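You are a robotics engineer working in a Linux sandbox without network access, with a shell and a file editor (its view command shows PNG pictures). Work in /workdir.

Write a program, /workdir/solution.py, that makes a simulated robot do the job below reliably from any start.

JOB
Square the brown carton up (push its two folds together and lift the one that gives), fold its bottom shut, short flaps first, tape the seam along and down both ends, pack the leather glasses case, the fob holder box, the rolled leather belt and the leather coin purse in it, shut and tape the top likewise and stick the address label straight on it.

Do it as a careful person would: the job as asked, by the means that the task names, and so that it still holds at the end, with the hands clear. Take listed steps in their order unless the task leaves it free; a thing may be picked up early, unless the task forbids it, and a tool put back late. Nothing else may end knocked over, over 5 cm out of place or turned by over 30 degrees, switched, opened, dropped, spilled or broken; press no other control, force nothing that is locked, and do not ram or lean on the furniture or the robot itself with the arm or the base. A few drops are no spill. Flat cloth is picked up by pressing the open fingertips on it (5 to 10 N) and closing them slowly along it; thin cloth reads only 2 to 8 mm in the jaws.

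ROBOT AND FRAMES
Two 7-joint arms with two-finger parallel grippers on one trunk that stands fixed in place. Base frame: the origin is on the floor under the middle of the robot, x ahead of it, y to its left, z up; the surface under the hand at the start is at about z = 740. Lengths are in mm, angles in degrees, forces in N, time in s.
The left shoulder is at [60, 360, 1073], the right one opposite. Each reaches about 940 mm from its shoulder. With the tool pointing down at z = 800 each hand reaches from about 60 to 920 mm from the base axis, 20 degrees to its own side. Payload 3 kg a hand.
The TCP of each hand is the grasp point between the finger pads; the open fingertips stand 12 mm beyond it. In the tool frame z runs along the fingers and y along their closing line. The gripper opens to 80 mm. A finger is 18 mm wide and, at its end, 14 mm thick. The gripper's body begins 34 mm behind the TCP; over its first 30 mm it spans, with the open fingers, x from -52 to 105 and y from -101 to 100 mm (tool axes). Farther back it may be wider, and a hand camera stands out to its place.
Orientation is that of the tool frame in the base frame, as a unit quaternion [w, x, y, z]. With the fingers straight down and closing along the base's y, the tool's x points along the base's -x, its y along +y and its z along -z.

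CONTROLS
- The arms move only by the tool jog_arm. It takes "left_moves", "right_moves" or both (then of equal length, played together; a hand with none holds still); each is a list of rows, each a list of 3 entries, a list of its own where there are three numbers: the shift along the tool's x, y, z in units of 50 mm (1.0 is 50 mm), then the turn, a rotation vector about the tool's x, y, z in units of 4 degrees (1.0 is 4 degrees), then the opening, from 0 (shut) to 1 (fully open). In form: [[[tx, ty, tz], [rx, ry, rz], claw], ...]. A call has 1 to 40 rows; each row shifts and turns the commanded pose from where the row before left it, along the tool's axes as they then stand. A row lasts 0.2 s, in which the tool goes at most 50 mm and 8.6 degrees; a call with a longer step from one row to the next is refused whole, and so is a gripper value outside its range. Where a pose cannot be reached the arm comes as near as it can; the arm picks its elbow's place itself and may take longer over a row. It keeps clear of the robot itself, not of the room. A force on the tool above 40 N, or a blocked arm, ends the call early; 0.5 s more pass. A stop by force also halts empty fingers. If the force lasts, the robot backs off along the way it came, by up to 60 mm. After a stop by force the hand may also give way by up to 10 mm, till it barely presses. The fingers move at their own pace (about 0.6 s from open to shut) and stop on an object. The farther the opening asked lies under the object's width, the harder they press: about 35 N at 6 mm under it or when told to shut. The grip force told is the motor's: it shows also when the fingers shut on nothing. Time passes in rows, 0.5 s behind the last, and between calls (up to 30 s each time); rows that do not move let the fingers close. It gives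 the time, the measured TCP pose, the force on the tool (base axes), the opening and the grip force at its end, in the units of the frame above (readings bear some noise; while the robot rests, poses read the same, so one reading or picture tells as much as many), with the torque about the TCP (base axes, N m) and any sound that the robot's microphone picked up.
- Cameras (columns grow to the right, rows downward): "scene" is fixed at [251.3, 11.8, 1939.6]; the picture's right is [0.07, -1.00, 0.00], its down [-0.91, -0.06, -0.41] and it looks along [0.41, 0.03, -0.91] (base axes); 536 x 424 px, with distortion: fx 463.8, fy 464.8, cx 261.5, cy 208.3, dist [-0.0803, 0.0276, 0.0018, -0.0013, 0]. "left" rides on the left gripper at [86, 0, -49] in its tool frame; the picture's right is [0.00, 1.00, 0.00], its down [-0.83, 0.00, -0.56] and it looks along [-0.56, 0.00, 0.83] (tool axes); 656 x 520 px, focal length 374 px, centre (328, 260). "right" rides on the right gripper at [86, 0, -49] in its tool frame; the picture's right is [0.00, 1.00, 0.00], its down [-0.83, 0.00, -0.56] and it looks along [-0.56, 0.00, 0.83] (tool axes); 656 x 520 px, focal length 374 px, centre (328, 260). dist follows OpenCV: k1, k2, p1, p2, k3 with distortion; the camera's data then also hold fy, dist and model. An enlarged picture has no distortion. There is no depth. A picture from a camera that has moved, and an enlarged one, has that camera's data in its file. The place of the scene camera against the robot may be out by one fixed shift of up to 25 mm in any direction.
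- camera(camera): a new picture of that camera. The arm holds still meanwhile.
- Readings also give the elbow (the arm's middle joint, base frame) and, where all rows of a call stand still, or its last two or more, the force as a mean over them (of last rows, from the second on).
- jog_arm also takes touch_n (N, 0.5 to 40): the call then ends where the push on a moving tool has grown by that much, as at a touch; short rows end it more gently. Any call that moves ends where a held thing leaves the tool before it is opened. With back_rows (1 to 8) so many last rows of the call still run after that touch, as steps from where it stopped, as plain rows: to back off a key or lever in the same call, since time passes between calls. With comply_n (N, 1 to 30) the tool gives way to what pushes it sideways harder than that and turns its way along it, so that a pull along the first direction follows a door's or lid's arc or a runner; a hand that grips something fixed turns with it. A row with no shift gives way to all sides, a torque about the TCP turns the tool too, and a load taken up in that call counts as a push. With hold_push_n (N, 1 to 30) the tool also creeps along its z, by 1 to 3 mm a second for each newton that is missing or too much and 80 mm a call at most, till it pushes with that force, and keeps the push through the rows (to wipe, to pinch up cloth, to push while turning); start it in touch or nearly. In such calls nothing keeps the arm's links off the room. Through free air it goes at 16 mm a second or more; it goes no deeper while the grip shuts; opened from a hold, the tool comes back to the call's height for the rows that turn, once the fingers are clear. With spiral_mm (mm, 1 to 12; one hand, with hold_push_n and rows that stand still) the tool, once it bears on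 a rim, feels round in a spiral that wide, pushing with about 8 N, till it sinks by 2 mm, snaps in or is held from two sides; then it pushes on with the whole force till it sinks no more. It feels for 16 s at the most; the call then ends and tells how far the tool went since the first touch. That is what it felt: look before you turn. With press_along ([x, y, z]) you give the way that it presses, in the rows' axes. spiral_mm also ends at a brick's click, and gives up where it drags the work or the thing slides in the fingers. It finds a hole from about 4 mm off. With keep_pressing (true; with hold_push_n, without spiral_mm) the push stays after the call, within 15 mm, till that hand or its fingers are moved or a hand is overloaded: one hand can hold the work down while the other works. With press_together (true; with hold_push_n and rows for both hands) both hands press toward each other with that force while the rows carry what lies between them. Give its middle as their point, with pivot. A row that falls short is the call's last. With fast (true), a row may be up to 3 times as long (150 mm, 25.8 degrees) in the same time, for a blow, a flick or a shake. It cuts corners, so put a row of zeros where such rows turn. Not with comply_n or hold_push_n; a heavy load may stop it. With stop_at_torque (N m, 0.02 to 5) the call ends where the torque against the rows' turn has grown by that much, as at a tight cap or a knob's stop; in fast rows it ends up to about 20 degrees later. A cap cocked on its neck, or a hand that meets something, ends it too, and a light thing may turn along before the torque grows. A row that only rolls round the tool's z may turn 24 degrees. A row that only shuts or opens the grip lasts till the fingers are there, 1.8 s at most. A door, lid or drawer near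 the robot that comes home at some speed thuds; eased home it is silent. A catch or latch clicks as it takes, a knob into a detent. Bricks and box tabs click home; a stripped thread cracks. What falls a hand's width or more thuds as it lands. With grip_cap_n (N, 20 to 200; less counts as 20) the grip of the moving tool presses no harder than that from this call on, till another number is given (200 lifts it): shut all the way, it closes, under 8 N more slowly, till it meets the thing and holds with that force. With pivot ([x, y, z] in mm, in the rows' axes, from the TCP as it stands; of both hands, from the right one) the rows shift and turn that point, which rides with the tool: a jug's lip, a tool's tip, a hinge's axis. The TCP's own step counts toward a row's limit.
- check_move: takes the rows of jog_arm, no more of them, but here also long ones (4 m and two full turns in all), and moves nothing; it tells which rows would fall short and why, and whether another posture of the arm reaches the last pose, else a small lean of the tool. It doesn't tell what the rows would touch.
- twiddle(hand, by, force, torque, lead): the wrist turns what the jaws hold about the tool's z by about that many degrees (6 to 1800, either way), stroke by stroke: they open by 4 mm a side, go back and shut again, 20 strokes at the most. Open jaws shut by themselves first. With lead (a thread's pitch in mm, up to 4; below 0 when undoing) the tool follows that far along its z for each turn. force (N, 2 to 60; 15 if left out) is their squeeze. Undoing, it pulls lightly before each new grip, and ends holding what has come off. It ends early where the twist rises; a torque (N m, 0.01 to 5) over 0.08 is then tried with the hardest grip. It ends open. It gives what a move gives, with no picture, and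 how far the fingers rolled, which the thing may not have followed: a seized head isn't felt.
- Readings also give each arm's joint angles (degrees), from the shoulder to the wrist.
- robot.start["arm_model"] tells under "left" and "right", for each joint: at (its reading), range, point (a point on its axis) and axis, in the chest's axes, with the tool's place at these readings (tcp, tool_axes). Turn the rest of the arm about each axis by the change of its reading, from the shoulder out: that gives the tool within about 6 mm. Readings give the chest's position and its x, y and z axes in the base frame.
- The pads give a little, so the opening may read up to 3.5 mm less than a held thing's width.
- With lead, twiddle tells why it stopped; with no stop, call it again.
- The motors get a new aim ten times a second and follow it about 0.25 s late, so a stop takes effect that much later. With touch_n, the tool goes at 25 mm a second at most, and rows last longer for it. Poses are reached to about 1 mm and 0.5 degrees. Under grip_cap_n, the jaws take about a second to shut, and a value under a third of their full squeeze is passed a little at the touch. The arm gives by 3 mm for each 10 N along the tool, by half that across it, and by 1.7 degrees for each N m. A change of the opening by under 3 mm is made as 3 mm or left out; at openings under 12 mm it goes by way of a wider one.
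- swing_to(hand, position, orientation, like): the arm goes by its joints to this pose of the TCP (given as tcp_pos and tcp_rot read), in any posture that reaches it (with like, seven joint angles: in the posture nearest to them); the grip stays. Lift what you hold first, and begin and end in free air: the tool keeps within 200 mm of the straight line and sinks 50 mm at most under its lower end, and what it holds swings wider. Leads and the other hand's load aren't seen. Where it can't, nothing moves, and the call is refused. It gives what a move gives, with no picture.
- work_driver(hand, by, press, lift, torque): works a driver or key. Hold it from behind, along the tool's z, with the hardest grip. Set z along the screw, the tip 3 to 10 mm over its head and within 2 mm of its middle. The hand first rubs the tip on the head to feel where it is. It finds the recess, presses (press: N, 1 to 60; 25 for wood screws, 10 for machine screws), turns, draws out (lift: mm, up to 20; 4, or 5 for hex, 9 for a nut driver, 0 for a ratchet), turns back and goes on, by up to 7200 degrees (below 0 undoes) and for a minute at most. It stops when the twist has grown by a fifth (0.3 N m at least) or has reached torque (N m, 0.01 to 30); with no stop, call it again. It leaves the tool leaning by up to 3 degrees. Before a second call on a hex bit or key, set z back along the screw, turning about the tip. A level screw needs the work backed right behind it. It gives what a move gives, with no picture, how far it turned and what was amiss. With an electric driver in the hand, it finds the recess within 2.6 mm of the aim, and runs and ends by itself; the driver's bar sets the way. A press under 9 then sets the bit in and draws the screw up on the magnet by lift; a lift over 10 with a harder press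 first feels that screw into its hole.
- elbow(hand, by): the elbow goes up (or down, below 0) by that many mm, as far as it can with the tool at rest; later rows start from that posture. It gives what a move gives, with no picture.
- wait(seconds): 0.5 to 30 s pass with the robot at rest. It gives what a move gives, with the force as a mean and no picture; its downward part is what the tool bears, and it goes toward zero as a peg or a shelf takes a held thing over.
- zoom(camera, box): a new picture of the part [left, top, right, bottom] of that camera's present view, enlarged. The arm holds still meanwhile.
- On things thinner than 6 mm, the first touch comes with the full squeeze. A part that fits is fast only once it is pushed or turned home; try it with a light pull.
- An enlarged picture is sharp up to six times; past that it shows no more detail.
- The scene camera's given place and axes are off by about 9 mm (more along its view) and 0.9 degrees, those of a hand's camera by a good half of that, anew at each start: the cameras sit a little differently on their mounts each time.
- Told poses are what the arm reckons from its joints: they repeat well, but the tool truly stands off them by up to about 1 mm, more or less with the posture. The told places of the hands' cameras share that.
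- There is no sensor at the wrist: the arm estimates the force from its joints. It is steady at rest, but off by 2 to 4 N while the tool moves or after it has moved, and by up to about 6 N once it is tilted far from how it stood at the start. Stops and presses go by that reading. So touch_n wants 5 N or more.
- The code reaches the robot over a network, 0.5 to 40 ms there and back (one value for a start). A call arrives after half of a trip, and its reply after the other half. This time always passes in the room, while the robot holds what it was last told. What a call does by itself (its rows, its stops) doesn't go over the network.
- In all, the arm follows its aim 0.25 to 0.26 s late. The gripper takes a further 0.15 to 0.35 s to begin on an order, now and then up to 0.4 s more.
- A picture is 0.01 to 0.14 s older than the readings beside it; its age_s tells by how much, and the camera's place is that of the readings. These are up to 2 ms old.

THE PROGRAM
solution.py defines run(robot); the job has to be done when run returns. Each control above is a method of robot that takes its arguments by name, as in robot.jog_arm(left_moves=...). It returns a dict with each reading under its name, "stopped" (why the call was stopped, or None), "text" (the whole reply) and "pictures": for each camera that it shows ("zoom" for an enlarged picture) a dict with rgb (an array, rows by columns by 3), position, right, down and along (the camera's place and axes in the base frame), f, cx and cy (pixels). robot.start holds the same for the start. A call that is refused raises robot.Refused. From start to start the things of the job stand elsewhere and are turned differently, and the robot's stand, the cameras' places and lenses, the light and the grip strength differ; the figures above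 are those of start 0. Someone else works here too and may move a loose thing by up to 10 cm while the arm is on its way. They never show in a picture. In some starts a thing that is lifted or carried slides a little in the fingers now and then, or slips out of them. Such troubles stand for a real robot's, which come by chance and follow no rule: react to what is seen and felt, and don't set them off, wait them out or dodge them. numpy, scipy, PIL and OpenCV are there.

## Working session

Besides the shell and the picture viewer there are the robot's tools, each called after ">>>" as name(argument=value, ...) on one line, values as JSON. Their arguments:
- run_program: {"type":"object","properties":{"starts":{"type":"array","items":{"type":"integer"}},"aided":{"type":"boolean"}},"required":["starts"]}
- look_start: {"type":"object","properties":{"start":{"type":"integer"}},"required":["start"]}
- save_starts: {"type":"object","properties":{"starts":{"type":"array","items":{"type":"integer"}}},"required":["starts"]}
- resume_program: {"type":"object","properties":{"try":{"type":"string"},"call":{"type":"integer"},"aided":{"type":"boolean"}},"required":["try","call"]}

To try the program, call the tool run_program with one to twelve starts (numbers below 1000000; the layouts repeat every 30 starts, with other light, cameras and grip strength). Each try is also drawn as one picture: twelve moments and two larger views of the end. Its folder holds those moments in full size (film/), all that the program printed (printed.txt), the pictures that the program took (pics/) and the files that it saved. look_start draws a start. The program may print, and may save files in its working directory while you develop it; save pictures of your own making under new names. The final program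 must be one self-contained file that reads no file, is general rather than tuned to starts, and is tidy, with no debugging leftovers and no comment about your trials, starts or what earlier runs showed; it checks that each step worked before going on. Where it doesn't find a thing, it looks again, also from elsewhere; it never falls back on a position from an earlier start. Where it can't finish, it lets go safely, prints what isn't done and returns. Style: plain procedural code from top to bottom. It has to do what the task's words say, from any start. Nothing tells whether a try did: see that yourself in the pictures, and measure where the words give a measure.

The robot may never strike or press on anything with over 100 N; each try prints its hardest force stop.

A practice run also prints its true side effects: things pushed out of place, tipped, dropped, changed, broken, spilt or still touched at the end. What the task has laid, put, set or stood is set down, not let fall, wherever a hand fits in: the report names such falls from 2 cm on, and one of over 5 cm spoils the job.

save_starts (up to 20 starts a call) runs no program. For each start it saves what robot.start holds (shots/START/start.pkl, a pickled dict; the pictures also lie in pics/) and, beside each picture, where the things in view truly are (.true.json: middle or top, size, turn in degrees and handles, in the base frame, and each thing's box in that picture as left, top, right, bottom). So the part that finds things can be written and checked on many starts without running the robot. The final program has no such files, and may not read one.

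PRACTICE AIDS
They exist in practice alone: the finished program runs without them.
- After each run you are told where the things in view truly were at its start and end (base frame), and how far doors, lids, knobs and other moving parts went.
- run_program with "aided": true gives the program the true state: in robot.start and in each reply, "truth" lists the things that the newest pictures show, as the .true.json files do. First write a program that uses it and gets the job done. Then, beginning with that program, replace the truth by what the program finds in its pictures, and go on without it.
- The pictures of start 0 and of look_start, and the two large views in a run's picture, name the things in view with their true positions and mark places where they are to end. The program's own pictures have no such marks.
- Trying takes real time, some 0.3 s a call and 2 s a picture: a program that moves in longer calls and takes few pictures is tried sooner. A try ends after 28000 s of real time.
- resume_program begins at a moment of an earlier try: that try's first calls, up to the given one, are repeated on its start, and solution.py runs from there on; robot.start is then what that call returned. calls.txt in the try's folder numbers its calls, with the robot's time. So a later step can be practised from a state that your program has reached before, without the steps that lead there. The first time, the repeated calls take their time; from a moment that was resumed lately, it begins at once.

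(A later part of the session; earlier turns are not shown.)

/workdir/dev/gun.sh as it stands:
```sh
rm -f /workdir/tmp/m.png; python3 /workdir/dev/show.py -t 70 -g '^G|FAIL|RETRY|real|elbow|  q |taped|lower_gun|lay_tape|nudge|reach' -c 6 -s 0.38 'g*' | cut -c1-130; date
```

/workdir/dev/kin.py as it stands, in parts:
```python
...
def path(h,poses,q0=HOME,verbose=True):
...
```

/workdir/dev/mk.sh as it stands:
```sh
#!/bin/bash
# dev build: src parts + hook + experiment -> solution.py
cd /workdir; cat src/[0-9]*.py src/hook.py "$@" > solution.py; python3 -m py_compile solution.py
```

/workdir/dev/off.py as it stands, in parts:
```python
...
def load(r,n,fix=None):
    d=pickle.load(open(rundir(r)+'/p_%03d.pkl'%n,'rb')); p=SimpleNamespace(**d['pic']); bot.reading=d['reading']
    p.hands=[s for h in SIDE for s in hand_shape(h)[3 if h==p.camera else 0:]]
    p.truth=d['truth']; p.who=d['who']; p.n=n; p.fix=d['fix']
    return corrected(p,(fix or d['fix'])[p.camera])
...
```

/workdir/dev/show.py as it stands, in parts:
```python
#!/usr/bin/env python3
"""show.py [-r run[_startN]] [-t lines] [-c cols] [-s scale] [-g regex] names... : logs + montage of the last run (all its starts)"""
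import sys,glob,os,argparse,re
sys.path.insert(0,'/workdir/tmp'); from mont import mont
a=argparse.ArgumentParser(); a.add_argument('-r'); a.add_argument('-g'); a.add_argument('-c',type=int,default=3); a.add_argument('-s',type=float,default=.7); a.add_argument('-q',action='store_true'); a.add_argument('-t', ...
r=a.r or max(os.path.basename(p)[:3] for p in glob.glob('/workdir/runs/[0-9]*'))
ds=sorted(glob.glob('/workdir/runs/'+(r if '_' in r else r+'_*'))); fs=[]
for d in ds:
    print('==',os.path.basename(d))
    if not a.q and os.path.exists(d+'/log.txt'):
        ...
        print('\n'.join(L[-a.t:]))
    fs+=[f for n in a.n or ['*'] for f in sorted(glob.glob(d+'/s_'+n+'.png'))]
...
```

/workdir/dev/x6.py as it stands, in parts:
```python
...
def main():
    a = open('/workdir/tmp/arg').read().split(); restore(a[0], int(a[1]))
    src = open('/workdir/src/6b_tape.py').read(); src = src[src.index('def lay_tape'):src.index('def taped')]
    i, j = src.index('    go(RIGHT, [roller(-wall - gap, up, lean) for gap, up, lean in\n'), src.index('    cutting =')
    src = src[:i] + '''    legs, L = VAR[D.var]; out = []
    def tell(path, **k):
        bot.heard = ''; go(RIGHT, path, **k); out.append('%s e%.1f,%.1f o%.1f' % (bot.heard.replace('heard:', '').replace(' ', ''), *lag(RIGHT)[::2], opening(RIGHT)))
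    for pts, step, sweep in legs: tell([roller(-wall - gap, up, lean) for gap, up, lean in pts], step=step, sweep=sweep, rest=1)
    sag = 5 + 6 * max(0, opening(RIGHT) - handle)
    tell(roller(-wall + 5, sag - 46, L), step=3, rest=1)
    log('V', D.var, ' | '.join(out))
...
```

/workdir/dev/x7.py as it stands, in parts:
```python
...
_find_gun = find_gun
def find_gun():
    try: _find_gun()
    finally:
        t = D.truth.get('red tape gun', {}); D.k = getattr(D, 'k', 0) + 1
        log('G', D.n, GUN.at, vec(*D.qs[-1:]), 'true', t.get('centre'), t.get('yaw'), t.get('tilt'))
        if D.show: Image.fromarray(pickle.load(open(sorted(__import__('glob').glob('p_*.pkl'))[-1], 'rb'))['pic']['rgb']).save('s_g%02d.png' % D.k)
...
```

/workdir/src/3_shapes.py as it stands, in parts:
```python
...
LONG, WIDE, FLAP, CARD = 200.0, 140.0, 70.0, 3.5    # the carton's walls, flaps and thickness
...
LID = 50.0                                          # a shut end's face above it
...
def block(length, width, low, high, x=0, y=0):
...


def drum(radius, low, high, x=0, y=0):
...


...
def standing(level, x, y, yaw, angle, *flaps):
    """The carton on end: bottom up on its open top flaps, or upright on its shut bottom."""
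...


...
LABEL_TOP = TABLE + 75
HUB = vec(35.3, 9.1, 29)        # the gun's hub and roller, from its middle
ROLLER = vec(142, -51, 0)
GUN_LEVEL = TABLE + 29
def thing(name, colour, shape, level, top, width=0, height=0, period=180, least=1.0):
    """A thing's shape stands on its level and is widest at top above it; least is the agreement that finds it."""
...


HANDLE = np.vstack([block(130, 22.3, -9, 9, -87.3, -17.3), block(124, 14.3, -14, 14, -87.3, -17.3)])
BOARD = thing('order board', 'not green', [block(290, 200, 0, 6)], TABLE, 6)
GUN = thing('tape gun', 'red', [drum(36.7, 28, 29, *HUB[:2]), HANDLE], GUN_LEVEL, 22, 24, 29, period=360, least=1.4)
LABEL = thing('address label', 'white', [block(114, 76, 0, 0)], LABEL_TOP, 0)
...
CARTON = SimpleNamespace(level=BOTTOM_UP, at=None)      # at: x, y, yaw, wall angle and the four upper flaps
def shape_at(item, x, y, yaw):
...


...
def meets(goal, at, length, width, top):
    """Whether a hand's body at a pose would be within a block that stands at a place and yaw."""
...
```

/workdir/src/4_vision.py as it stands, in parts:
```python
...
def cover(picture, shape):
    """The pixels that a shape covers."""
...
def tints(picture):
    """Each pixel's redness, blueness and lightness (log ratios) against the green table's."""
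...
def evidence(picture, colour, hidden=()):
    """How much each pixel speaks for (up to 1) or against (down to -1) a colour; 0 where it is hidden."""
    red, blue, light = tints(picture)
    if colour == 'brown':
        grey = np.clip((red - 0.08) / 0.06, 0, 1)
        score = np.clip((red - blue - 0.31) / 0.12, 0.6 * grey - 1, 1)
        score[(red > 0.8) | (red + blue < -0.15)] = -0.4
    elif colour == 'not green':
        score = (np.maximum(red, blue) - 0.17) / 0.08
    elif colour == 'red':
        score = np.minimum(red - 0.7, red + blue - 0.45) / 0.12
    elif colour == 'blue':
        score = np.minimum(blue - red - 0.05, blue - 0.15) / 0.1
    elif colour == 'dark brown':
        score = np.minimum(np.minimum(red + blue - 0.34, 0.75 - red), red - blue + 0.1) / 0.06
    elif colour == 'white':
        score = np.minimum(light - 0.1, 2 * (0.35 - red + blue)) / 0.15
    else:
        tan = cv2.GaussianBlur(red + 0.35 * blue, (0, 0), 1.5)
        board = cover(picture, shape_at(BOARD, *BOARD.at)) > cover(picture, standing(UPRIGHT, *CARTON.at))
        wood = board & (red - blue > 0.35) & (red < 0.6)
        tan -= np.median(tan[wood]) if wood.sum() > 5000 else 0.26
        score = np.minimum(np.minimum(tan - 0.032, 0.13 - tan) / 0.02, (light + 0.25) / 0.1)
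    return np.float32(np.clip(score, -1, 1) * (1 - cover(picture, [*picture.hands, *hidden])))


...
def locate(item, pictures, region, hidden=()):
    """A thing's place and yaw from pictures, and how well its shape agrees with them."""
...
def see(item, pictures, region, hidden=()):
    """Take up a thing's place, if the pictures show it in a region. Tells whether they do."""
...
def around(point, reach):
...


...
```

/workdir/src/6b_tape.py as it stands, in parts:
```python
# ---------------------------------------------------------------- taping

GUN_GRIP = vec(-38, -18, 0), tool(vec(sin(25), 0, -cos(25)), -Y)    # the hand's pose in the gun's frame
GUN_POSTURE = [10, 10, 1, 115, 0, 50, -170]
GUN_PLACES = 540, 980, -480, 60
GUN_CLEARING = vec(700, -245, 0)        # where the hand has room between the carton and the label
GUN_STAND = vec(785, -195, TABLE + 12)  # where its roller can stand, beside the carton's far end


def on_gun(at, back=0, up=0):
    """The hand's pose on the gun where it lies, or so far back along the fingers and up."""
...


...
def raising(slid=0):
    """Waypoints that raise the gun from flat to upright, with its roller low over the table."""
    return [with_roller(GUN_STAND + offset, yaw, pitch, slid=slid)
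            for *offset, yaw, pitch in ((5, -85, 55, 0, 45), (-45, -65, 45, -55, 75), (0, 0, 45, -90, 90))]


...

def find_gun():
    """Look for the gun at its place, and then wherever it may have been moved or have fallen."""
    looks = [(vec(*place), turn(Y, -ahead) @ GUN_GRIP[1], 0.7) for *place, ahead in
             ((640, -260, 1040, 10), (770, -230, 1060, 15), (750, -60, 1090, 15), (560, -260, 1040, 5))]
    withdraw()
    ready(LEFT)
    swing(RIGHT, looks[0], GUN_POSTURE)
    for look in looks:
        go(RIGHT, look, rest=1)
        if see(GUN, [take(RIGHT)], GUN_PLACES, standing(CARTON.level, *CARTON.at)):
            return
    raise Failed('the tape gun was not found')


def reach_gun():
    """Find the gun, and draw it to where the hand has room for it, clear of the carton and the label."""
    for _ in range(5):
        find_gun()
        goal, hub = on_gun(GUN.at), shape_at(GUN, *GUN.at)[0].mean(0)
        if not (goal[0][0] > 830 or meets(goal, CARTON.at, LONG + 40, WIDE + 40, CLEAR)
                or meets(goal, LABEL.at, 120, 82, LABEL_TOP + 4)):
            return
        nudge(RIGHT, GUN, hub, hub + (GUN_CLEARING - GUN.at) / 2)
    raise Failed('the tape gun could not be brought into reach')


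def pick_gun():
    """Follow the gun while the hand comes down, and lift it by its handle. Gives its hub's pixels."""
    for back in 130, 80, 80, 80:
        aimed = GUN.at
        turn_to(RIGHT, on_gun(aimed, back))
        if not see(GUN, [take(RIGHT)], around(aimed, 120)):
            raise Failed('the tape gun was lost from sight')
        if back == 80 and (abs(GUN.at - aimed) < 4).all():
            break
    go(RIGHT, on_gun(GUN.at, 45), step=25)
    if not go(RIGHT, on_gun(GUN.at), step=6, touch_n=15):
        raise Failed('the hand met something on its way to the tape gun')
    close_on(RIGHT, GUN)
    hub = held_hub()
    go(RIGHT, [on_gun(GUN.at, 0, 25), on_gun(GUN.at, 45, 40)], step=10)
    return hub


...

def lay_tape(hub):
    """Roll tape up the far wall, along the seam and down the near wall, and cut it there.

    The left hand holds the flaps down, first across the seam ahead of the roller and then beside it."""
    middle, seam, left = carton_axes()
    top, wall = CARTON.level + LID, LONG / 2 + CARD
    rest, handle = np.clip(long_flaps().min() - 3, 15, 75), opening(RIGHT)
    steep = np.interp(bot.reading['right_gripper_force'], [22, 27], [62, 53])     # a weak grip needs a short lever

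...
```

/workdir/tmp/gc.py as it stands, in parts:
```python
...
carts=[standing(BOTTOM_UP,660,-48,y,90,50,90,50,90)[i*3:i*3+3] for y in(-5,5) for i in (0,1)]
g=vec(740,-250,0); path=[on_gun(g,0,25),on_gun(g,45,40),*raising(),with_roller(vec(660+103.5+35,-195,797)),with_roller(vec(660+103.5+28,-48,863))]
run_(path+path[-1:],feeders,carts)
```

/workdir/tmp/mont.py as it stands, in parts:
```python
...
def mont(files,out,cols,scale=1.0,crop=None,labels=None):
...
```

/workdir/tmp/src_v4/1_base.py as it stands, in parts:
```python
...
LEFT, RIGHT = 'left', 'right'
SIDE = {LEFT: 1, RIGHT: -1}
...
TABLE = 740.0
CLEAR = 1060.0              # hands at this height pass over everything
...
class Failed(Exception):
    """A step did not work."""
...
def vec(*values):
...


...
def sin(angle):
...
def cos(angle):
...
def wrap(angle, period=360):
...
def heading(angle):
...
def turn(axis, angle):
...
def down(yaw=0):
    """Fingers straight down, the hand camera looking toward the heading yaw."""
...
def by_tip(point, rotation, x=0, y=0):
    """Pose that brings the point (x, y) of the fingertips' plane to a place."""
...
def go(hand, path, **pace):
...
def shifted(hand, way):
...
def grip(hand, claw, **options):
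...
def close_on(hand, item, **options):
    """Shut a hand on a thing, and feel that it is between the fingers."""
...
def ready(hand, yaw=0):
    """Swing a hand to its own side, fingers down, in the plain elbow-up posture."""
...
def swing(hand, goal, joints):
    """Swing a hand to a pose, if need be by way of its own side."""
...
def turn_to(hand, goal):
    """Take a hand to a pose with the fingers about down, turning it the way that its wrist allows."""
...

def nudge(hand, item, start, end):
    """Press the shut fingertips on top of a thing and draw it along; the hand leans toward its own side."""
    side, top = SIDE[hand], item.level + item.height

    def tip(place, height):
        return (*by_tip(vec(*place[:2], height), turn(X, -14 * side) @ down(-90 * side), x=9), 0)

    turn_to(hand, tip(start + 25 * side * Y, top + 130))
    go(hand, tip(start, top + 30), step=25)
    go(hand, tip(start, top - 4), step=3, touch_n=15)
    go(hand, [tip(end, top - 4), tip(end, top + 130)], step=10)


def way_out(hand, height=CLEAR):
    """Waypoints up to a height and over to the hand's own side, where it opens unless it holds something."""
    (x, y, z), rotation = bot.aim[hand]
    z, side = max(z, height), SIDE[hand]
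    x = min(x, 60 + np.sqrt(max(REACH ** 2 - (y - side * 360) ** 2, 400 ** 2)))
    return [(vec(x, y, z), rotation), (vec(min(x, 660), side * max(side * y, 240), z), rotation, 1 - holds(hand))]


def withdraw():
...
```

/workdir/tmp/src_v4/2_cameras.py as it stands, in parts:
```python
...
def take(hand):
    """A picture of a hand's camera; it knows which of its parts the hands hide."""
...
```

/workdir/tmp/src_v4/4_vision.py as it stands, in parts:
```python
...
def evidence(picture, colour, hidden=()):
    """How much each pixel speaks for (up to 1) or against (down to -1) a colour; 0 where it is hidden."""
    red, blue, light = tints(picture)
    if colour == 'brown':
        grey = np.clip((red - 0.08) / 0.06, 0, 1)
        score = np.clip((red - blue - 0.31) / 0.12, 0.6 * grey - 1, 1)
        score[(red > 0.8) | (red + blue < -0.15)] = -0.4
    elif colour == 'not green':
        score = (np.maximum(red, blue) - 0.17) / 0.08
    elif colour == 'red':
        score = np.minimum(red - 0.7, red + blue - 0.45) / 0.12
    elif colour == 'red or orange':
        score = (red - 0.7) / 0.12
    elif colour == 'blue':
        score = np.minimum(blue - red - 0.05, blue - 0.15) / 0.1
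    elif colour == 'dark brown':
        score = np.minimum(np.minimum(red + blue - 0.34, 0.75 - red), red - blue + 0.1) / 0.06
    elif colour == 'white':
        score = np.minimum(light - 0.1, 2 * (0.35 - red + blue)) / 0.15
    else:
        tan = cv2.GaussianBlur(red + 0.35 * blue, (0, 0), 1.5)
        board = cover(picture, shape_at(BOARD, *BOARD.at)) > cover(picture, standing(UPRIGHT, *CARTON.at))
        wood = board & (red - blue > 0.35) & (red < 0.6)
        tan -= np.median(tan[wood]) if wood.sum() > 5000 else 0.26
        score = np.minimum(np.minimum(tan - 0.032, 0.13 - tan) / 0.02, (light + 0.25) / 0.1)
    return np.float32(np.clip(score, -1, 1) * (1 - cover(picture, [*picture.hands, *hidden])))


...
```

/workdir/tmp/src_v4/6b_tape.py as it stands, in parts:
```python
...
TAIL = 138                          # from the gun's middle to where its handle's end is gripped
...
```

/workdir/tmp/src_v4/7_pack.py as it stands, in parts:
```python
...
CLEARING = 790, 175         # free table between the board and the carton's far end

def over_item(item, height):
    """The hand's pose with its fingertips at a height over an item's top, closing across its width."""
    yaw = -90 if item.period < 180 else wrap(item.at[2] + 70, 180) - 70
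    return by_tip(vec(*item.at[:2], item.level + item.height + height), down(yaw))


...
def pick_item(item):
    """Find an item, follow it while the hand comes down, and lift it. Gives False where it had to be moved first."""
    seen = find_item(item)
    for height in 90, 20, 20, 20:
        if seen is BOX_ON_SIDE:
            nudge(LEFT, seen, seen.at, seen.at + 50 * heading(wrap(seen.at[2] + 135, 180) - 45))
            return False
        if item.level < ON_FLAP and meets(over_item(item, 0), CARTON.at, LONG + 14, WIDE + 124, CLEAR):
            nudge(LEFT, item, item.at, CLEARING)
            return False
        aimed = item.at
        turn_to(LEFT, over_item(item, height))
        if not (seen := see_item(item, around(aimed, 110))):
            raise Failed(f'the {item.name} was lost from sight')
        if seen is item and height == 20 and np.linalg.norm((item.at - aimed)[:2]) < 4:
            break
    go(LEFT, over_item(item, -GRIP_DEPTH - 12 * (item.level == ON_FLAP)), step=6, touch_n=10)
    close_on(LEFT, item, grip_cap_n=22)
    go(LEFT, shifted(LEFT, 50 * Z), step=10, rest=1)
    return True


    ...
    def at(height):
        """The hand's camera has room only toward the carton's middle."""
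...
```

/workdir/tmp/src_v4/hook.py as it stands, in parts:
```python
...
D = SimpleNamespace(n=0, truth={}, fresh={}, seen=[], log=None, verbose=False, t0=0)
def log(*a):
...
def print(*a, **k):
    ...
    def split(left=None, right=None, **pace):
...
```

```bash
cd /workdir; python3 - <<'E'
import pickle,glob
for r in ('119','120','121','125','126'):
    for d in glob.glob(f'runs/{r}_*'):
        o=[]
        for f in sorted(glob.glob(d+'/p_*.pkl')):
            p=pickle.load(open(f,'rb')); t=p['truth'].get('red tape gun')
            if 'find_gun' in p['who']: o.append(f[-7:-4]+(':%d,%d,%d y%d t%d'%(*t['centre'],t['yaw'],t['tilt']) if t else ''))
        print(d,o)
E
cat > tmp/gv.py <<'E'
import pickle,glob,sys,time
sys.path.insert(0,'tmp'); from mont import mont
from PIL import Image
exec(''.join(open(f).read() for f in sorted(glob.glob('src/[0-9]*.py'))))
np.set_printoptions(precision=0,suppress=True)
exec(open('tmp/lies.py').read())
fs=[]
for arg in sys.argv[1:]:
    r,ns=arg.split(':'); d=glob.glob(f'runs/{r}_*')[0]; ps=[pickle.load(open(f'{d}/p_{int(n):03d}.pkl','rb')) for n in ns.split(',')]; pics=[SimpleNamespace(**p['pic']) for p in ps]
    t=([p['truth']['red tape gun'] for p in ps if 'red tape gun' in p['truth']] or [None])[0]
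    vars(CARTON).update(pickle.load(open('runs/115_start19/state_126.pkl','rb'))['carton']); carton=standing(CARTON.level,*CARTON.at)
    t0=time.time(); fits=[(*locate(l,pics,GUN_PLACES,carton),l) for l in GUN_LIES]
    print(arg,t and (t['centre'],t['yaw'],t['tilt']),'%.0fs'%(time.time()-t0)); print('   ',*['%s q%.2f'%f[:2] for f in fits])
    pic=pics[0]; im=pic.rgb.copy(); at,q,l=max(fits,key=lambda f:f[1])
    cv2.drawContours(im,cv2.findContours(cover(pic,shape_at(l,*at)),cv2.RETR_LIST,cv2.CHAIN_APPROX_NONE)[0],-1,(0,255,255),1)
    o='tmp/q%s_%s.png'%(r,ns); Image.fromarray(im).save(o); fs.append(o)
mont(fs,'tmp/m.png',4,0.55)
E
cat > tmp/lies.py <<'E'
_ev=evidence
def evidence(picture, colour, hidden=()):
    if colour!='red or orange': return _ev(picture,colour,hidden)
    return np.float32(np.clip((tints(picture)[0]-0.48)/0.08,-1,1) * (1 - cover(picture, [*picture.hands, *hidden])))
ROLL=drum(55,-25,25,38.5,7.5)
LEAD=np.vstack([drum(13,-24,24,*ROLLER[:2]),block(1,1,-24,24,70,52)])
def lie(parts,roll,pitch,top):
    shape=[p@(turn(Y,pitch)@turn(X,roll)).T for p in parts]
    return thing('tape gun','red or orange',shape,TABLE-min(s[:,2].min() for s in shape),top,60,period=360)
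GUN_LIES=[lie([ROLL,HANDLE],0,0,15),lie([ROLL[ROLL[:,1]>10],block(78,22,-14,14,-114,-17.3),LEAD],180,0,15),
  lie([ROLL,HANDLE,LEAD],-90,-20,20),lie([ROLL,HANDLE,LEAD],90,-6,20),lie([ROLL,HANDLE,LEAD],-90,53,20)]
print([round(l.level) for l in GUN_LIES])
E
```

```text
runs/119_start19 ['009:740,-250,769 y0 t0', '030:893,-226,789 y169 t90', '032:893,-226,789 y169 t90', '034:893,-226,789 y169 t90', '036', '047', '049', '051:893,-226,789 y169 t90', '062', '064', '066:893,-226,789 y169 t90', '077', '079', '081:893,-226,789 y169 t90', '083', '093', '095', '097:893,-226,789 y169 t90', '099', '109', '111', '113:893,-226,789 y169 t90', '115', '125', '127', '129:893,-226,789 y169 t90', '131', '141', '143', '145:893,-226,789 y169 t90', '152', '154', '156:893,-226,789 y169 t90', '158']
runs/120_start19 ['009:740,-250,769 y0 t0', '011:740,-250,769 y0 t0', '033', '035', '037', '039:850,-4,789 y-83 t90', '050', '052', '054', '056', '066', '068', '070', '072', '082', '084', '086', '088', '098', '100', '102', '104', '114', '116', '118', '120', '130', '132', '134', '136', '146', '148', '150', '152', '158', '160', '162', '164']
runs/121_start19 ['009:740,-250,769 y0 t0', '011:740,-250,769 y0 t0', '013', '034', '036:897,-275,767 y-173 t176', '038', '040', '051', '053:897,-275,767 y-173 t176', '055', '057', '063', '065:897,-275,767 y-173 t176', '067', '069']
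runs/125_start19 ['009:740,-250,769 y0 t0', '059:757,-194,827 y-175 t90', '061:757,-194,827 y-175 t90', '063:757,-194,827 y-175 t90', '065:757,-194,827 y-175 t90']
runs/126_start19 ['009:740,-250,769 y0 t0', '032:719,-302,786 y12 t90', '034:719,-302,786 y12 t90', '036', '038:719,-302,786 y12 t90', '061:719,-302,786 y12 t90', '063:719,-302,786 y12 t90', '065', '067:719,-302,786 y12 t90']
```

```bash
cd /workdir; python3 tmp/gv.py 126:32,34,36 125:59,61,63 121:36,34,38 119:32,30,34 120:39,33,35,37 126:9 126:32 125:59 125:61 121:36 119:32 120:39
```

```text
[765, 765, 788, 789, 836]
126:32,34,36 ([719.0, -302.0, 786.0], 12.0, 90) 1s
    [ 788. -307. -174.] q0.31 [ 705. -269.  -20.] q0.48 [ 716. -304.   11.] q0.71 [ 717. -303.   11.] q1.19 [ 736. -292.    1.] q0.60
125:59,61,63 ([757.0, -194.0, 827.0], -175.0, 90) 1s
    [ 772. -178. -166.] q0.27 [ 651. -152.  -21.] q0.26 [ 772. -186. -166.] q0.59 [ 774. -184. -167.] q0.59 [ 761. -195. -176.] q0.96
121:36,34,38 ([897.0, -275.0, 767.0], -173.0, 176) 1s
    [ 825. -270.   34.] q0.23 [ 900. -278. -172.] q0.85 [ 910. -257.  168.] q0.43 [ 968. -264.  169.] q0.37 [ 975. -262.  171.] q0.18
119:32,30,34 ([893.0, -226.0, 789.0], 169.0, 90) 1s
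    [ 851. -247.   61.] q0.19 [ 819. -162.  -30.] q0.28 [ 896. -226.  170.] q1.06 [ 948. -233.  172.] q0.60 [ 928. -231.  171.] q0.62
120:39,33,35,37 ([850.0, -4.0, 789.0], -83.0, 90) 1s
    [902.   7. -67.] q0.53 [824.  10. 121.] q0.32 [855.  -2. -82.] q0.86 [819.  44. 163.] q0.34 [863. -58. 138.] q0.24
126:9 ([740.0, -250.0, 769.0], 0.0, 0) 0s
    [ 741. -249.    1.] q1.58 [ 730. -244.   20.] q0.35 [ 740. -258.    5.] q0.47 [ 725. -257.    6.] q0.48 [ 730. -253.    5.] q0.22
126:32 ([719.0, -302.0, 786.0], 12.0, 90) 0s
    [ 731. -303.    0.] q0.36 [ 673. -345. -159.] q0.51 [ 681. -308.   12.] q0.65 [ 717. -304.   11.] q1.27 [ 718. -296.    1.] q0.61
125:59 ([757.0, -194.0, 827.0], -175.0, 90) 0s
    [ 768. -179.    5.] q0.24 [ 636. -153.  -19.] q0.45 [ 771. -186. -166.] q0.79 [ 785. -181. -167.] q0.75 [ 733. -203.   25.] q0.83
125:61 ([757.0, -194.0, 827.0], -175.0, 90) 0s
    [ 745. -178. -178.] q0.23 [ 699. -146.  -17.] q0.33 [ 772. -187. -168.] q0.72 [ 773. -186. -168.] q0.88 [ 764. -193.   25.] q0.64
121:36 ([897.0, -275.0, 767.0], -173.0, 176) 0s
    [ 898. -272.  168.] q0.51 [ 898. -276. -172.] q0.91 [ 936. -263.  169.] q0.45 [ 969. -265.  170.] q0.42 [ 960. -264.  167.] q0.29
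119:32 ([893.0, -226.0, 789.0], 169.0, 90) 0s
    [ 873. -230.  165.] q0.44 [ 927. -290.  141.] q0.51 [ 896. -228.  169.] q1.60 [ 940. -234.  171.] q1.24 [ 920. -231.  171.] q1.13
120:39 ([850.0, -4.0, 789.0], -83.0, 90) 0s
    [832.  48. 126.] q0.58 [852. -57.  79.] q0.47 [854.  -2. -83.] q1.01 [901.  -2. -58.] q0.59 [872. -44. 161.] q0.35
```

View /workdir/tmp/m.png

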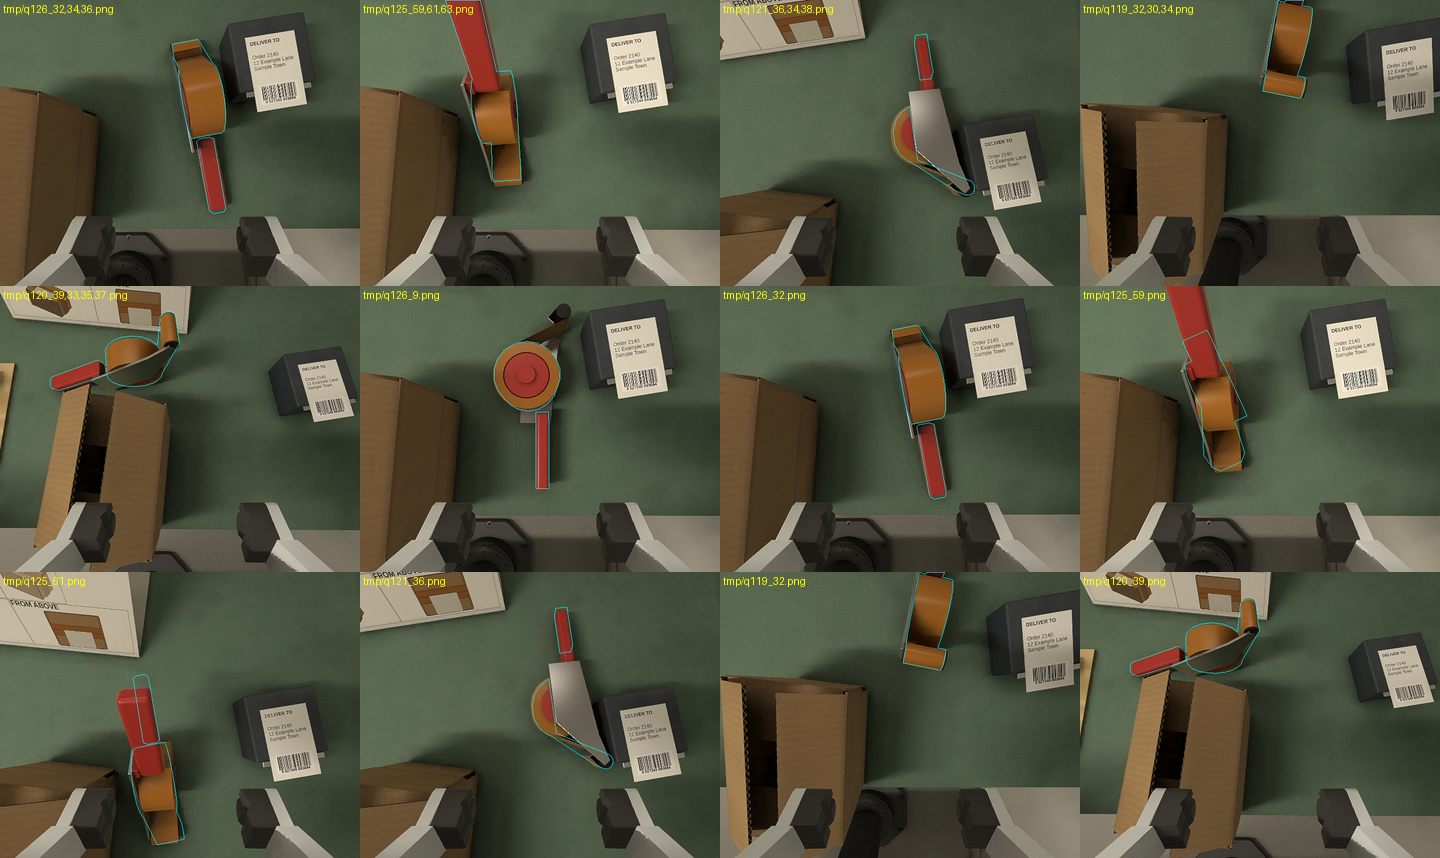

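```bash
cd /workdir; python3 - <<'E'
import sys; sys.path.insert(0,'/workdir/dev'); from sub import *
s=open('src/6b_tape.py').read(); i=s.index('def lay_tape')
open('src/6c_tape.py','w').write('# ---------------------------------------------------------------- taping\n\n'+s[i:])
open('src/6b_gun.py','w').write(s[:i].replace('---- taping','---- the tape gun'))
import os; os.remove('src/6b_tape.py')
sub('3_shapes.py',("HANDLE = np.vstack([block(130, 22.3, -9, 9, -87.3, -17.3), block(124, 14.3, -14, 14, -87.3, -17.3)])\n",
'''def resting_gun(parts, roll, pitch):
    """One of the ways in which the gun comes to rest, by its red and orange parts; the first of them is the roll."""
    axes = turn(Y, pitch) @ turn(X, roll)
    shape = [part @ axes.T for part in parts]
    lie = thing('tape gun', 'red or orange', shape, TABLE - np.vstack(shape)[:, 2].min(), 15, 56, 29, 360, 0.6)
    lie.axes, lie.pitch = axes, pitch
    return lie


HANDLE = np.vstack([block(130, 22.3, -9, 9, -87.3, -17.3), block(124, 14.3, -14, 14, -87.3, -17.3)])
ROLL = drum(55, -27, 27, *HUB[:2])
LOOSE_TAPE = np.vstack([drum(13, -25, 25, *ROLLER[:2]), block(1, 1, -25, 25, 70, 52)])
GUN_FLAT = resting_gun([ROLL, HANDLE], 0, 0)
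GUN_ON_BACK = resting_gun([ROLL[ROLL[:, 1] > 10], block(82, 22, -14, 14, -112, -17.3), LOOSE_TAPE], 180, 0)
GUN_ON_EDGE = [resting_gun([ROLL, HANDLE, LOOSE_TAPE], *angles) for angles in ((-90, -20), (-90, 53), (90, -6))]
'''))
sub('4_vision.py',("    elif colour == 'blue':","    elif colour == 'red or orange':\n        score = (red - 0.48) / 0.08\n    elif colour == 'blue':"))
sub('6b_gun.py',("GUN_STAND = vec(785, -195, TABLE + 12)  # where its roller can stand, beside the carton's far end\n",
"GUN_STAND = vec(785, -195, TABLE + 12)  # where its roller can stand, beside the carton's far end\nTAIL = vec(-136, -18, 0)                # the end of its handle, where a grip lets it swing\n"),
(cut('6b_gun.py','def find_gun','def pick_gun'),'''def find_gun():
    """Look for the gun at its place, and then wherever it may have fallen. Gives the way in which it lies."""
    looks = [(vec(*place), turn(Y, -ahead) @ GUN_GRIP[1], 0.7) for *place, ahead in
             ((640, -260, 1040, 10), (770, -230, 1060, 15), (750, -60, 1090, 15))]
    pictures, carton = [], standing(CARTON.level, *CARTON.at)
    withdraw()
    ready(LEFT)
    swing(RIGHT, looks[0], GUN_POSTURE)
    for look in looks:
        go(RIGHT, look, rest=1)
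        pictures.append(take(RIGHT))
        if len(pictures) == 1 and see(GUN, pictures, GUN_PLACES, carton):
            GUN_FLAT.at = GUN.at
            return GUN_FLAT
    fits = [(*locate(lie, pictures, GUN_PLACES, carton), lie) for lie in (GUN_FLAT, GUN_ON_BACK, *GUN_ON_EDGE)]
    GUN.at, quality, lie = max(fits, key=lambda fit: fit[1])
    if quality < lie.least:
        raise Failed('the tape gun was not found')
    lie.at = GUN.at
    return lie


def gun_point(lie, point):
    return vec(*lie.at[:2], lie.level) + turn(Z, lie.at[2]) @ lie.axes @ point


def take_from_above(lie, grasp, claw):
    turn_to(RIGHT, (vec(*grasp[0][:2], 1030), grasp[1], claw))
    go(RIGHT, (grasp[0] + 45 * Z, grasp[1]), step=25, touch_n=20)
    if not go(RIGHT, grasp, step=6, touch_n=15):
        raise Failed('the hand met something on its way to the tape gun')
    close_on(RIGHT, lie, grip_cap_n=200 if lie in GUN_ON_EDGE else 20)


def tip_gun_over(lie, grasp):
    """Lift the gun that stands on edge by its roll, and ease it onto its side in the clearing."""
    upright = turn(Z, -lie.pitch - lie.at[2]) @ grasp[1]
    place, tipped = vec(*GUN_CLEARING[:2], TABLE + 80) + vec(50, 30, 0), turn(heading(-lie.pitch), 45) @ upright
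    take_from_above(lie, grasp, 1)
    go(RIGHT, [shifted(RIGHT, 30 * Z), (vec(*place[:2], CLEAR), grasp[1])], step=20)
    turn_to(RIGHT, (vec(*place[:2], CLEAR), upright))
    go(RIGHT, [(place + 130 * Z, upright), (place + 50 * Z, tipped)], step=20, sweep=4)
    go(RIGHT, (place, tipped), step=5, touch_n=8)
    grip(RIGHT, 1)
    go(RIGHT, [shifted(RIGHT, -50 * tipped[:, 2]), (place + 200 * Z - 30 * Y, upright)], step=10)


def turn_gun_round(lie, grasp):
    """Lift the flat gun by its handle's end till it hangs, and lay it in the clearing the right way round."""
    length = ROLLER[0] - TAIL[0]

    def raised(start, way, slope, lift=0):
        """The gun slopes from the hand to its roller, which stays where it lies flat."""
        return start + length * (1 - cos(slope)) * way + (length * sin(slope) + lift) * Z

    place = vec(*GUN_CLEARING[:2], GUN_LEVEL) + TAIL + 30 * X
    upright = turn(Z, -lie.at[2] + 180 * (lie is GUN_ON_BACK)) @ grasp[1]
    take_from_above(GUN, grasp, 0.7)
    go(RIGHT, [(raised(grasp[0], heading(lie.at[2]), slope), grasp[1]) for slope in (15, 30, 45, 60)], step=15)
    go(RIGHT, (raised(place, X, 65, 110), grasp[1]), step=15)
    turn_to(RIGHT, (raised(place, X, 65, 110), upright))
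    go(RIGHT, [(raised(place, X, 65, lift), turn(Y, -45) @ upright) for lift in (90, 40)], step=15, sweep=4)
    go(RIGHT, [(raised(place, X, slope), turn(Y, -0.7 * slope) @ upright) for slope in (60, 45, 30, 15, 0)], step=10)
    grip(RIGHT, 0.7, grip_cap_n=200)
    go(RIGHT, shifted(RIGHT, 150 * Z), step=25)


def reach_gun():
    """Find the gun, and see to it that it lies flat, the right way round and with room for the hand."""
    for _ in range(7):
        lie = find_gun()
        hub, yaw = gun_point(lie, vec(*HUB[:2], 0)), lie.at[2]
        if lie in GUN_ON_EDGE:
            cure, grasp = tip_gun_over, (hub + 36 * Z, down(yaw + 180 * (lie.pitch > -10)))
        elif lie is GUN_ON_BACK or not -60 < yaw < 30:
            cure, grasp = turn_gun_round, (gun_point(lie, TAIL), down(wrap(yaw - 90, 180) + 90))
        else:
            cure, grasp = None, on_gun(lie.at)
        if (grasp[0][0] > 880 or meets(grasp, CARTON.at, LONG + 30, WIDE + 30, CARTON.level + LID + 50)
                or meets(grasp, LABEL.at, 120, 82, LABEL_TOP + 4)):
            nudge(RIGHT, hub + (55 if lie in GUN_ON_EDGE else 29) * Z, 0.6 * (GUN_CLEARING - lie.at)[:2])
        elif cure:
            cure(lie, grasp)
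        else:
            return
    raise Failed('the tape gun could not be brought into reach')


'''),("    go(RIGHT, [on_gun(GUN.at, 0, 25), on_gun(GUN.at, 45, 40)], step=10)","    go(RIGHT, [on_gun(GUN.at, 0, 25), on_gun(GUN.at, 40, 25)], step=10)"))
sub('1_base.py',(cut('1_base.py','def nudge','def way_out'),'''def nudge(hand, top, way):
    """Press the shut fingertips on the top of a thing and draw it along; the hand leans toward its own side."""
    side, way = SIDE[hand], vec(*way[:2], 0)

    def tip(place, height):
        return (*by_tip(place + height * Z, turn(X, -14 * side) @ down(-90 * side), x=9), 0)

    turn_to(hand, tip(top + 25 * side * Y, 130))
    go(hand, tip(top, 30), step=25)
    go(hand, tip(top, -4), step=3, touch_n=15)
    go(hand, [tip(top + way, -4), tip(top + way, 130)], step=10)


'''))
sub('7_pack.py',("nudge(LEFT, seen, seen.at, seen.at + 50 * heading(wrap(seen.at[2] + 135, 180) - 45))","nudge(LEFT, top_of(seen), 50 * heading(wrap(seen.at[2] + 135, 180) - 45))"),
("nudge(LEFT, item, item.at, CLEARING)","nudge(LEFT, top_of(item), CLEARING - item.at[:2])"),
("    return by_tip(vec(*item.at[:2], item.level + item.height + height), down(yaw))","    return by_tip(top_of(item) + height * Z, down(yaw))"),
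("def over_item(",'''def top_of(item):
    return vec(*item.at[:2], item.level + item.height)


def over_item('''))
s=open('dev/x7.py').read()
s=s.replace("    try: _find_gun()\n","    lie = None\n    try: lie = _find_gun(); return lie\n").replace("log('G', D.n, GUN.at, vec(*D.qs[-1:]),","log('G', D.n, [i for i, l in enumerate((GUN_FLAT, GUN_ON_BACK, *GUN_ON_EDGE)) if l is lie], GUN.at, vec(*D.qs[-5:]),").replace("    lie = None\n","    lie = None; D.qs = []\n")
open('dev/x7.py','w').write(s)
E
sed -i 's/if lie in GUN_ON_EDGE else 20/if lie is not GUN else 20/; s/lie in GUN_ON_EDGE/lie.pitch/' src/6b_gun.py; grep -n 'lie.pitch' src/6b_gun.py
sed -i "s/lower_gun|lay_tape/lower_gun|_gun_|lay_tape/" dev/gun.sh; dev/mk.sh dev/x7.py
```

```text
78:    upright = turn(Z, -lie.pitch - lie.at[2]) @ grasp[1]
79:    place, tipped = vec(*GUN_CLEARING[:2], TABLE + 80) + vec(50, 30, 0), turn(heading(-lie.pitch), 45) @ upright
114:        if lie.pitch:
115:            cure, grasp = tip_gun_over, (hub + 36 * Z, down(yaw + 180 * (lie.pitch > -10)))
122:            nudge(RIGHT, hub + (55 if lie.pitch else 29) * Z, 0.6 * (GUN_CLEARING - lie.at)[:2])
```

>>> resume_program(try="115_start19", call=126, aided=true)

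```text
start 19: the program ran to its end; ended at 565 s after 155 calls; force stops 2, the hardest at 49 N; side effects: carton back bottom is still touched; picture: runs/127_start19/film.png
truly, at the start (base frame, mm): brown carton middle [728.0, 50.0, 742.0], turned -124.0 degrees; leather glasses case middle [834.0, 346.0, 761.0], turned -93.0 degrees; brown carton inside top [693.0, 73.0, 813.0], turned -124.0 degrees; fob holder box middle [739.0, 346.0, 763.0], turned -86.0 degrees; rolled leather belt middle [644.0, 395.0, 760.0], turned 120.0 degrees; leather coin purse middle [647.0, 295.0, 757.0], turned -2.0 degrees; address label middle [797.0, -409.0, 815.0], turned -80.0 degrees; brown carton right bottom flap middle [567.0, -47.0, 744.0], turned to -0.0 degrees (shut 90.0, open 0.0); brown carton back bottom flap middle [580.0, -20.0, 751.0], turned to 0.0 degrees (shut 90.0, open 0.0); brown carton right wall middle [633.0, -92.0, 744.0], turned to 2.0 degrees (shut 90.0, open 0.0); order board middle [739.0, 346.0, 743.0], turned -90.0 degrees; brown carton back wall middle [650.0, -67.0, 751.0], turned to 178.0 degrees (shut 90.0, open 0.0)
truly, at the end (base frame, mm): brown carton middle [664.0, 54.0, 859.0], turned 178.0 degrees; leather glasses case middle [834.0, 346.0, 761.0], turned -93.0 degrees; brown carton inside top [661.0, -17.0, 901.0], turned 178.0 degrees; fob holder box middle [739.0, 346.0, 763.0], turned -86.0 degrees; rolled leather belt middle [644.0, 395.0, 760.0], turned 120.0 degrees; leather coin purse middle [647.0, 295.0, 757.0], turned -2.0 degrees; address label middle [797.0, -409.0, 815.0], turned -80.0 degrees; brown carton back bottom flap middle [655.0, -57.0, 923.0], turned to 63.6 degrees (shut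 90.0, open 0.0); brown carton back wall middle [653.0, -89.0, 859.0], turned to 91.9 degrees (shut 90.0, open 0.0); brown carton left bottom flap middle [725.0, -19.0, 904.0], turned to 88.3 degrees (shut 90.0, open 0.0); brown carton left wall middle [760.0, -22.0, 859.0], turned to 88.1 degrees (shut 90.0, open 0.0); brown carton front bottom flap middle [663.0, 26.0, 929.0], turned to 52.6 degrees (shut 90.0, open 0.0); brown carton right bottom flap middle [593.0, -15.0, 904.0], turned to 88.7 degrees (shut 90.0, open 0.0); brown carton back top flap middle [653.0, -90.0, 775.0], turned to -2.0 degrees (shut 90.0, open 0.0); red tape gun middle [677.0, -149.0, 767.0], turned -9.0 degrees; brown carton right wall middle [557.0, -13.0, 859.0], turned to 88.1 degrees (shut 90.0, open 0.0)
truly, parts that move: brown carton right bottom flap turns from 90 (shut) to 0 (open) degrees: -0 at the start, -0 to 88.7 on the way, 88.7 at the end; brown carton back bottom flap turns from 90 (shut) to 0 (open) degrees: 0 at the start, 0 to 63.8 on the way, 63.6 at the end; brown carton right wall turns from 90 (shut) to 0 (open) degrees: 2 at the start, 2 to 88.1 on the way, 88.1 at the end; brown carton back wall turns from 90 (shut) to 0 (open) degrees: 178 at the start, 91.9 to 178 on the way, 91.9 at the end; brown carton front bottom flap turns from 90 (shut) to 0 (open) degrees: 52.8 at the start, 52.6 to 52.8 on the way, 52.6 at the end; brown carton left bottom flap turns from 90 (shut) to 0 (open) degrees: 88.6 at the start, 88.3 to 88.6 on the way, 88.3 at the end; brown carton back top flap turns from 90 (shut) to 0 (open) degrees: 1.1 at the start, -2 to 1.1 on the way, -2 at the end; brown carton front top flap turns from 90 (shut) to 0 (open) degrees: 0.7 at the start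, 0.7 to 1.4 on the way, 1.1 at the end
While trying to recover: stopped in row 4 (right hand): the force on the tool passed its limit at 47 N (the readings are from after the stop); the commanded pose is now the measured one
```

```bash
bash /workdir/dev/gun.sh
```

```text
== 127_start19
G 9 [0] [ 739.7 -249.7 0. ] [1.8] true [740.0, -250.0, 769.0] 0.0 0
  q [ -6 -20 -2 143 0 57 -8] [ 10 31 -5 124 -28 1 -146]
G ---- slack 0.0 0.0 [736.0, -285.0, 769.0] 5.0 0
G 32 [0] [ 736.5 -284.7 5.6] [1.8] true [736.0, -285.0, 769.0] 5.0 0
44 put_gun_back:1271 r (701 -269 770) e(0 0 0) F(1 0 -1) o22
G end [736.0, -285.0, 769.0] 5.0 0 home [ 738.6 -250.7 -0. ]
G 56 [0] [ 740.9 -251.4 0.2] [1.8] true [740.0, -251.0, 769.0] 0.0 0
  q [ -6 -20 -2 143 -1 57 -8] [ 7 31 3 92 2 76 -171]
G ---- slack 1.0 0.0 [544.0, -243.0, 769.0] -15.0 0
G 79 [0] [ 545.5 -243.8 -14.9] [1.7] true [544.0, -243.0, 769.0] -15.0 0
91 put_gun_back:1271 r (701 -269 770) e(0 0 0) F(1 -1 -2) o22
G end [544.0, -244.0, 769.0] -15.0 0 home [ 738.6 -250.7 -0. ]
G 103 [0] [ 742.4 -250.5 0.1] [1.8] true [742.0, -251.0, 769.0] 0.0 0
  q [ -6 -20 -2 143 -1 57 -7] [ 3 45 3 68 19 95 -151]
G ---- slack 1.5 0.0 [677.0, -149.0, 767.0] -9.0 176
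G 126 [0] [ 653.7 -107. 0.1] [1.8] true [677.0, -149.0, 767.0] -9.0 176
  FAIL nudge:266 [ 17 30 2 101 18 44 -83] [ 692.6 -104.8 921.6] F [-0.2 0.6 6.9]
RETRY 128 While trying to recover: stopped in row 4 (right hand): the force on the tool passed its limit at 47 N
G end [677.0, -149.0, 767.0] -9.0 176 home [ 738.6 -250.7 -0. ]
G 152 [0] [ 651.6 -100.8 7.3] [1.6] true [677.0, -149.0, 767.0] -9.0 176
  FAIL nudge:266 [ 20 30 1 101 19 45 -82] [688.8 -94. 922.8] F [ 1.2 -1. 5.6]
FAILED stopped in row 4 (right hand): the force on the tool passed its limit at 49 N
real s 211 robot s 565 calls 155
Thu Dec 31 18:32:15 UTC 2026
```

```bash
cd /workdir; python3 - <<'E'
import sys; sys.path.insert(0,'/workdir/dev'); from sub import *
sub('6b_gun.py',("((5, -85, 55, 0, 45), (-45, -65, 45, -55, 75), (0, 0, 45, -90, 90))","((70, -85, 50, -5, 42), (-45, -65, 45, -55, 75), (0, 0, 45, -90, 90))"),
("see(GUN, pictures, GUN_PLACES, carton)","see(GUN, pictures, around(GUN.at, 40))"))
E
sed -i 's/on_gun(g,45,40)/on_gun(g,40,25)/' tmp/gc.py; python3 tmp/gc.py | sed -n 5,14p;  echo 115_start19 126 1.5 1.0 2.0 4.0 3.0 2.5 n > tmp/arg; dev/mk.sh dev/x7.py
```

```text
1.00 [ 685. -268.  830.] low 61 carton 41 slab feeder 23 roller wrist 547
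1.25 [ 695. -260.  853.] low 49 carton 33 slab feeder 28 roller wrist 591
1.50 [ 705. -252.  876.] low 40 carton 26 slab feeder 31 roller wrist 639
1.75 [ 715. -244.  899.] low 34 carton 28 slab feeder 35 roller wrist 689
2.00 [ 725. -235.  922.] low 32 carton 30 roll feeder 39 roller wrist 737
2.25 [ 729. -227.  935.] low 27 carton 29 roll feeder 26 roller wrist 759
2.50 [ 732. -219.  947.] low 25 carton 29 roll feeder 23 roller wrist 772
2.75 [ 736. -211.  959.] low 28 carton 32 roll feeder 29 roller wrist 777
3.00 [ 740. -203.  971.] low 37 carton 38 roll feeder 40 roller wrist 774
3.25 [ 760. -201.  972.] low 37 carton 49 roll feeder 54 roller wrist 773
```

>>> resume_program(try="115_start19", call=126, aided=true)

```text
start 19: the program ran to its end; ended at 938 s after 340 calls; force stops 0; side effects: none; picture: runs/128_start19/film.png
truly, at the start (base frame, mm): brown carton middle [728.0, 50.0, 742.0], turned -124.0 degrees; leather glasses case middle [834.0, 346.0, 761.0], turned -93.0 degrees; brown carton inside top [693.0, 73.0, 813.0], turned -124.0 degrees; fob holder box middle [739.0, 346.0, 763.0], turned -86.0 degrees; rolled leather belt middle [644.0, 395.0, 760.0], turned 120.0 degrees; leather coin purse middle [647.0, 295.0, 757.0], turned -2.0 degrees; address label middle [797.0, -409.0, 815.0], turned -80.0 degrees; brown carton right bottom flap middle [567.0, -47.0, 744.0], turned to -0.0 degrees (shut 90.0, open 0.0); brown carton back bottom flap middle [580.0, -20.0, 751.0], turned to 0.0 degrees (shut 90.0, open 0.0); brown carton right wall middle [633.0, -92.0, 744.0], turned to 2.0 degrees (shut 90.0, open 0.0); order board middle [739.0, 346.0, 743.0], turned -90.0 degrees; brown carton back wall middle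 [650.0, -67.0, 751.0], turned to 178.0 degrees (shut 90.0, open 0.0)
truly, at the end (base frame, mm): brown carton middle [655.0, 36.0, 859.0], turned 176.0 degrees; leather glasses case middle [834.0, 346.0, 761.0], turned -93.0 degrees; brown carton inside top [650.0, -36.0, 901.0], turned 176.0 degrees; fob holder box middle [739.0, 346.0, 763.0], turned -86.0 degrees; rolled leather belt middle [644.0, 395.0, 760.0], turned 120.0 degrees; leather coin purse middle [647.0, 295.0, 757.0], turned -2.0 degrees; address label middle [797.0, -409.0, 815.0], turned -80.0 degrees; brown carton right bottom flap middle [581.0, -33.0, 903.0], turned to 90.0 degrees (shut 90.0, open 0.0); brown carton right wall middle [546.0, -29.0, 859.0], turned to 87.2 degrees (shut 90.0, open 0.0); brown carton back bottom flap middle [642.0, -71.0, 907.0], turned to 90.3 degrees (shut 90.0, open 0.0); brown carton back wall middle [639.0, -107.0, 859.0], turned to 92.8 degrees (shut 90.0, open 0.0); brown carton front bottom flap middle [653.0, 0.0, 907.0], turned to 90.3 degrees (shut 90.0, open 0.0); brown carton left bottom flap middle [713.0, -38.0, 903.0], turned to 90.0 degrees (shut 90.0, open 0.0); brown carton right top flap middle [546.0, -29.0, 779.0], turned to 0.1 degrees (shut 90.0, open 0.0); brown carton left wall middle [749.0, -42.0, 859.0], turned to 87.2 degrees (shut 90.0, open 0.0); red tape gun middle [743.0, -251.0, 769.0], turned 0.0 degrees
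truly, parts that move: brown carton right bottom flap turns from 90 (shut) to 0 (open) degrees: -0 at the start, -0 to 90 on the way, 90 at the end; brown carton back bottom flap turns from 90 (shut) to 0 (open) degrees: 0 at the start, 0 to 90.3 on the way, 90.3 at the end; brown carton right wall turns from 90 (shut) to 0 (open) degrees: 2 at the start, 2 to 87.4 on the way, 87.2 at the end; brown carton back wall turns from 90 (shut) to 0 (open) degrees: 178 at the start, 92.6 to 178 on the way, 92.8 at the end; brown carton front bottom flap turns from 90 (shut) to 0 (open) degrees: 52.8 at the start, 52.8 to 90.3 on the way, 90.3 at the end; brown carton left bottom flap turns from 90 (shut) to 0 (open) degrees: 88.6 at the start, 88.6 to 90 on the way, 90 at the end; brown carton back top flap turns from 90 (shut) to 0 (open) degrees: 1.1 at the start, 1.1 to 1.7 on the way, 1.2 at the end; brown carton front top flap turns from 90 (shut) to 0 (open) degrees: 0.7 at the start, 0.1 to 0.7 on the way, 0.4 at the end
While trying to recover: stopped in row 8 (right hand): the held thing left the tool; the commanded pose is now the measured one
```

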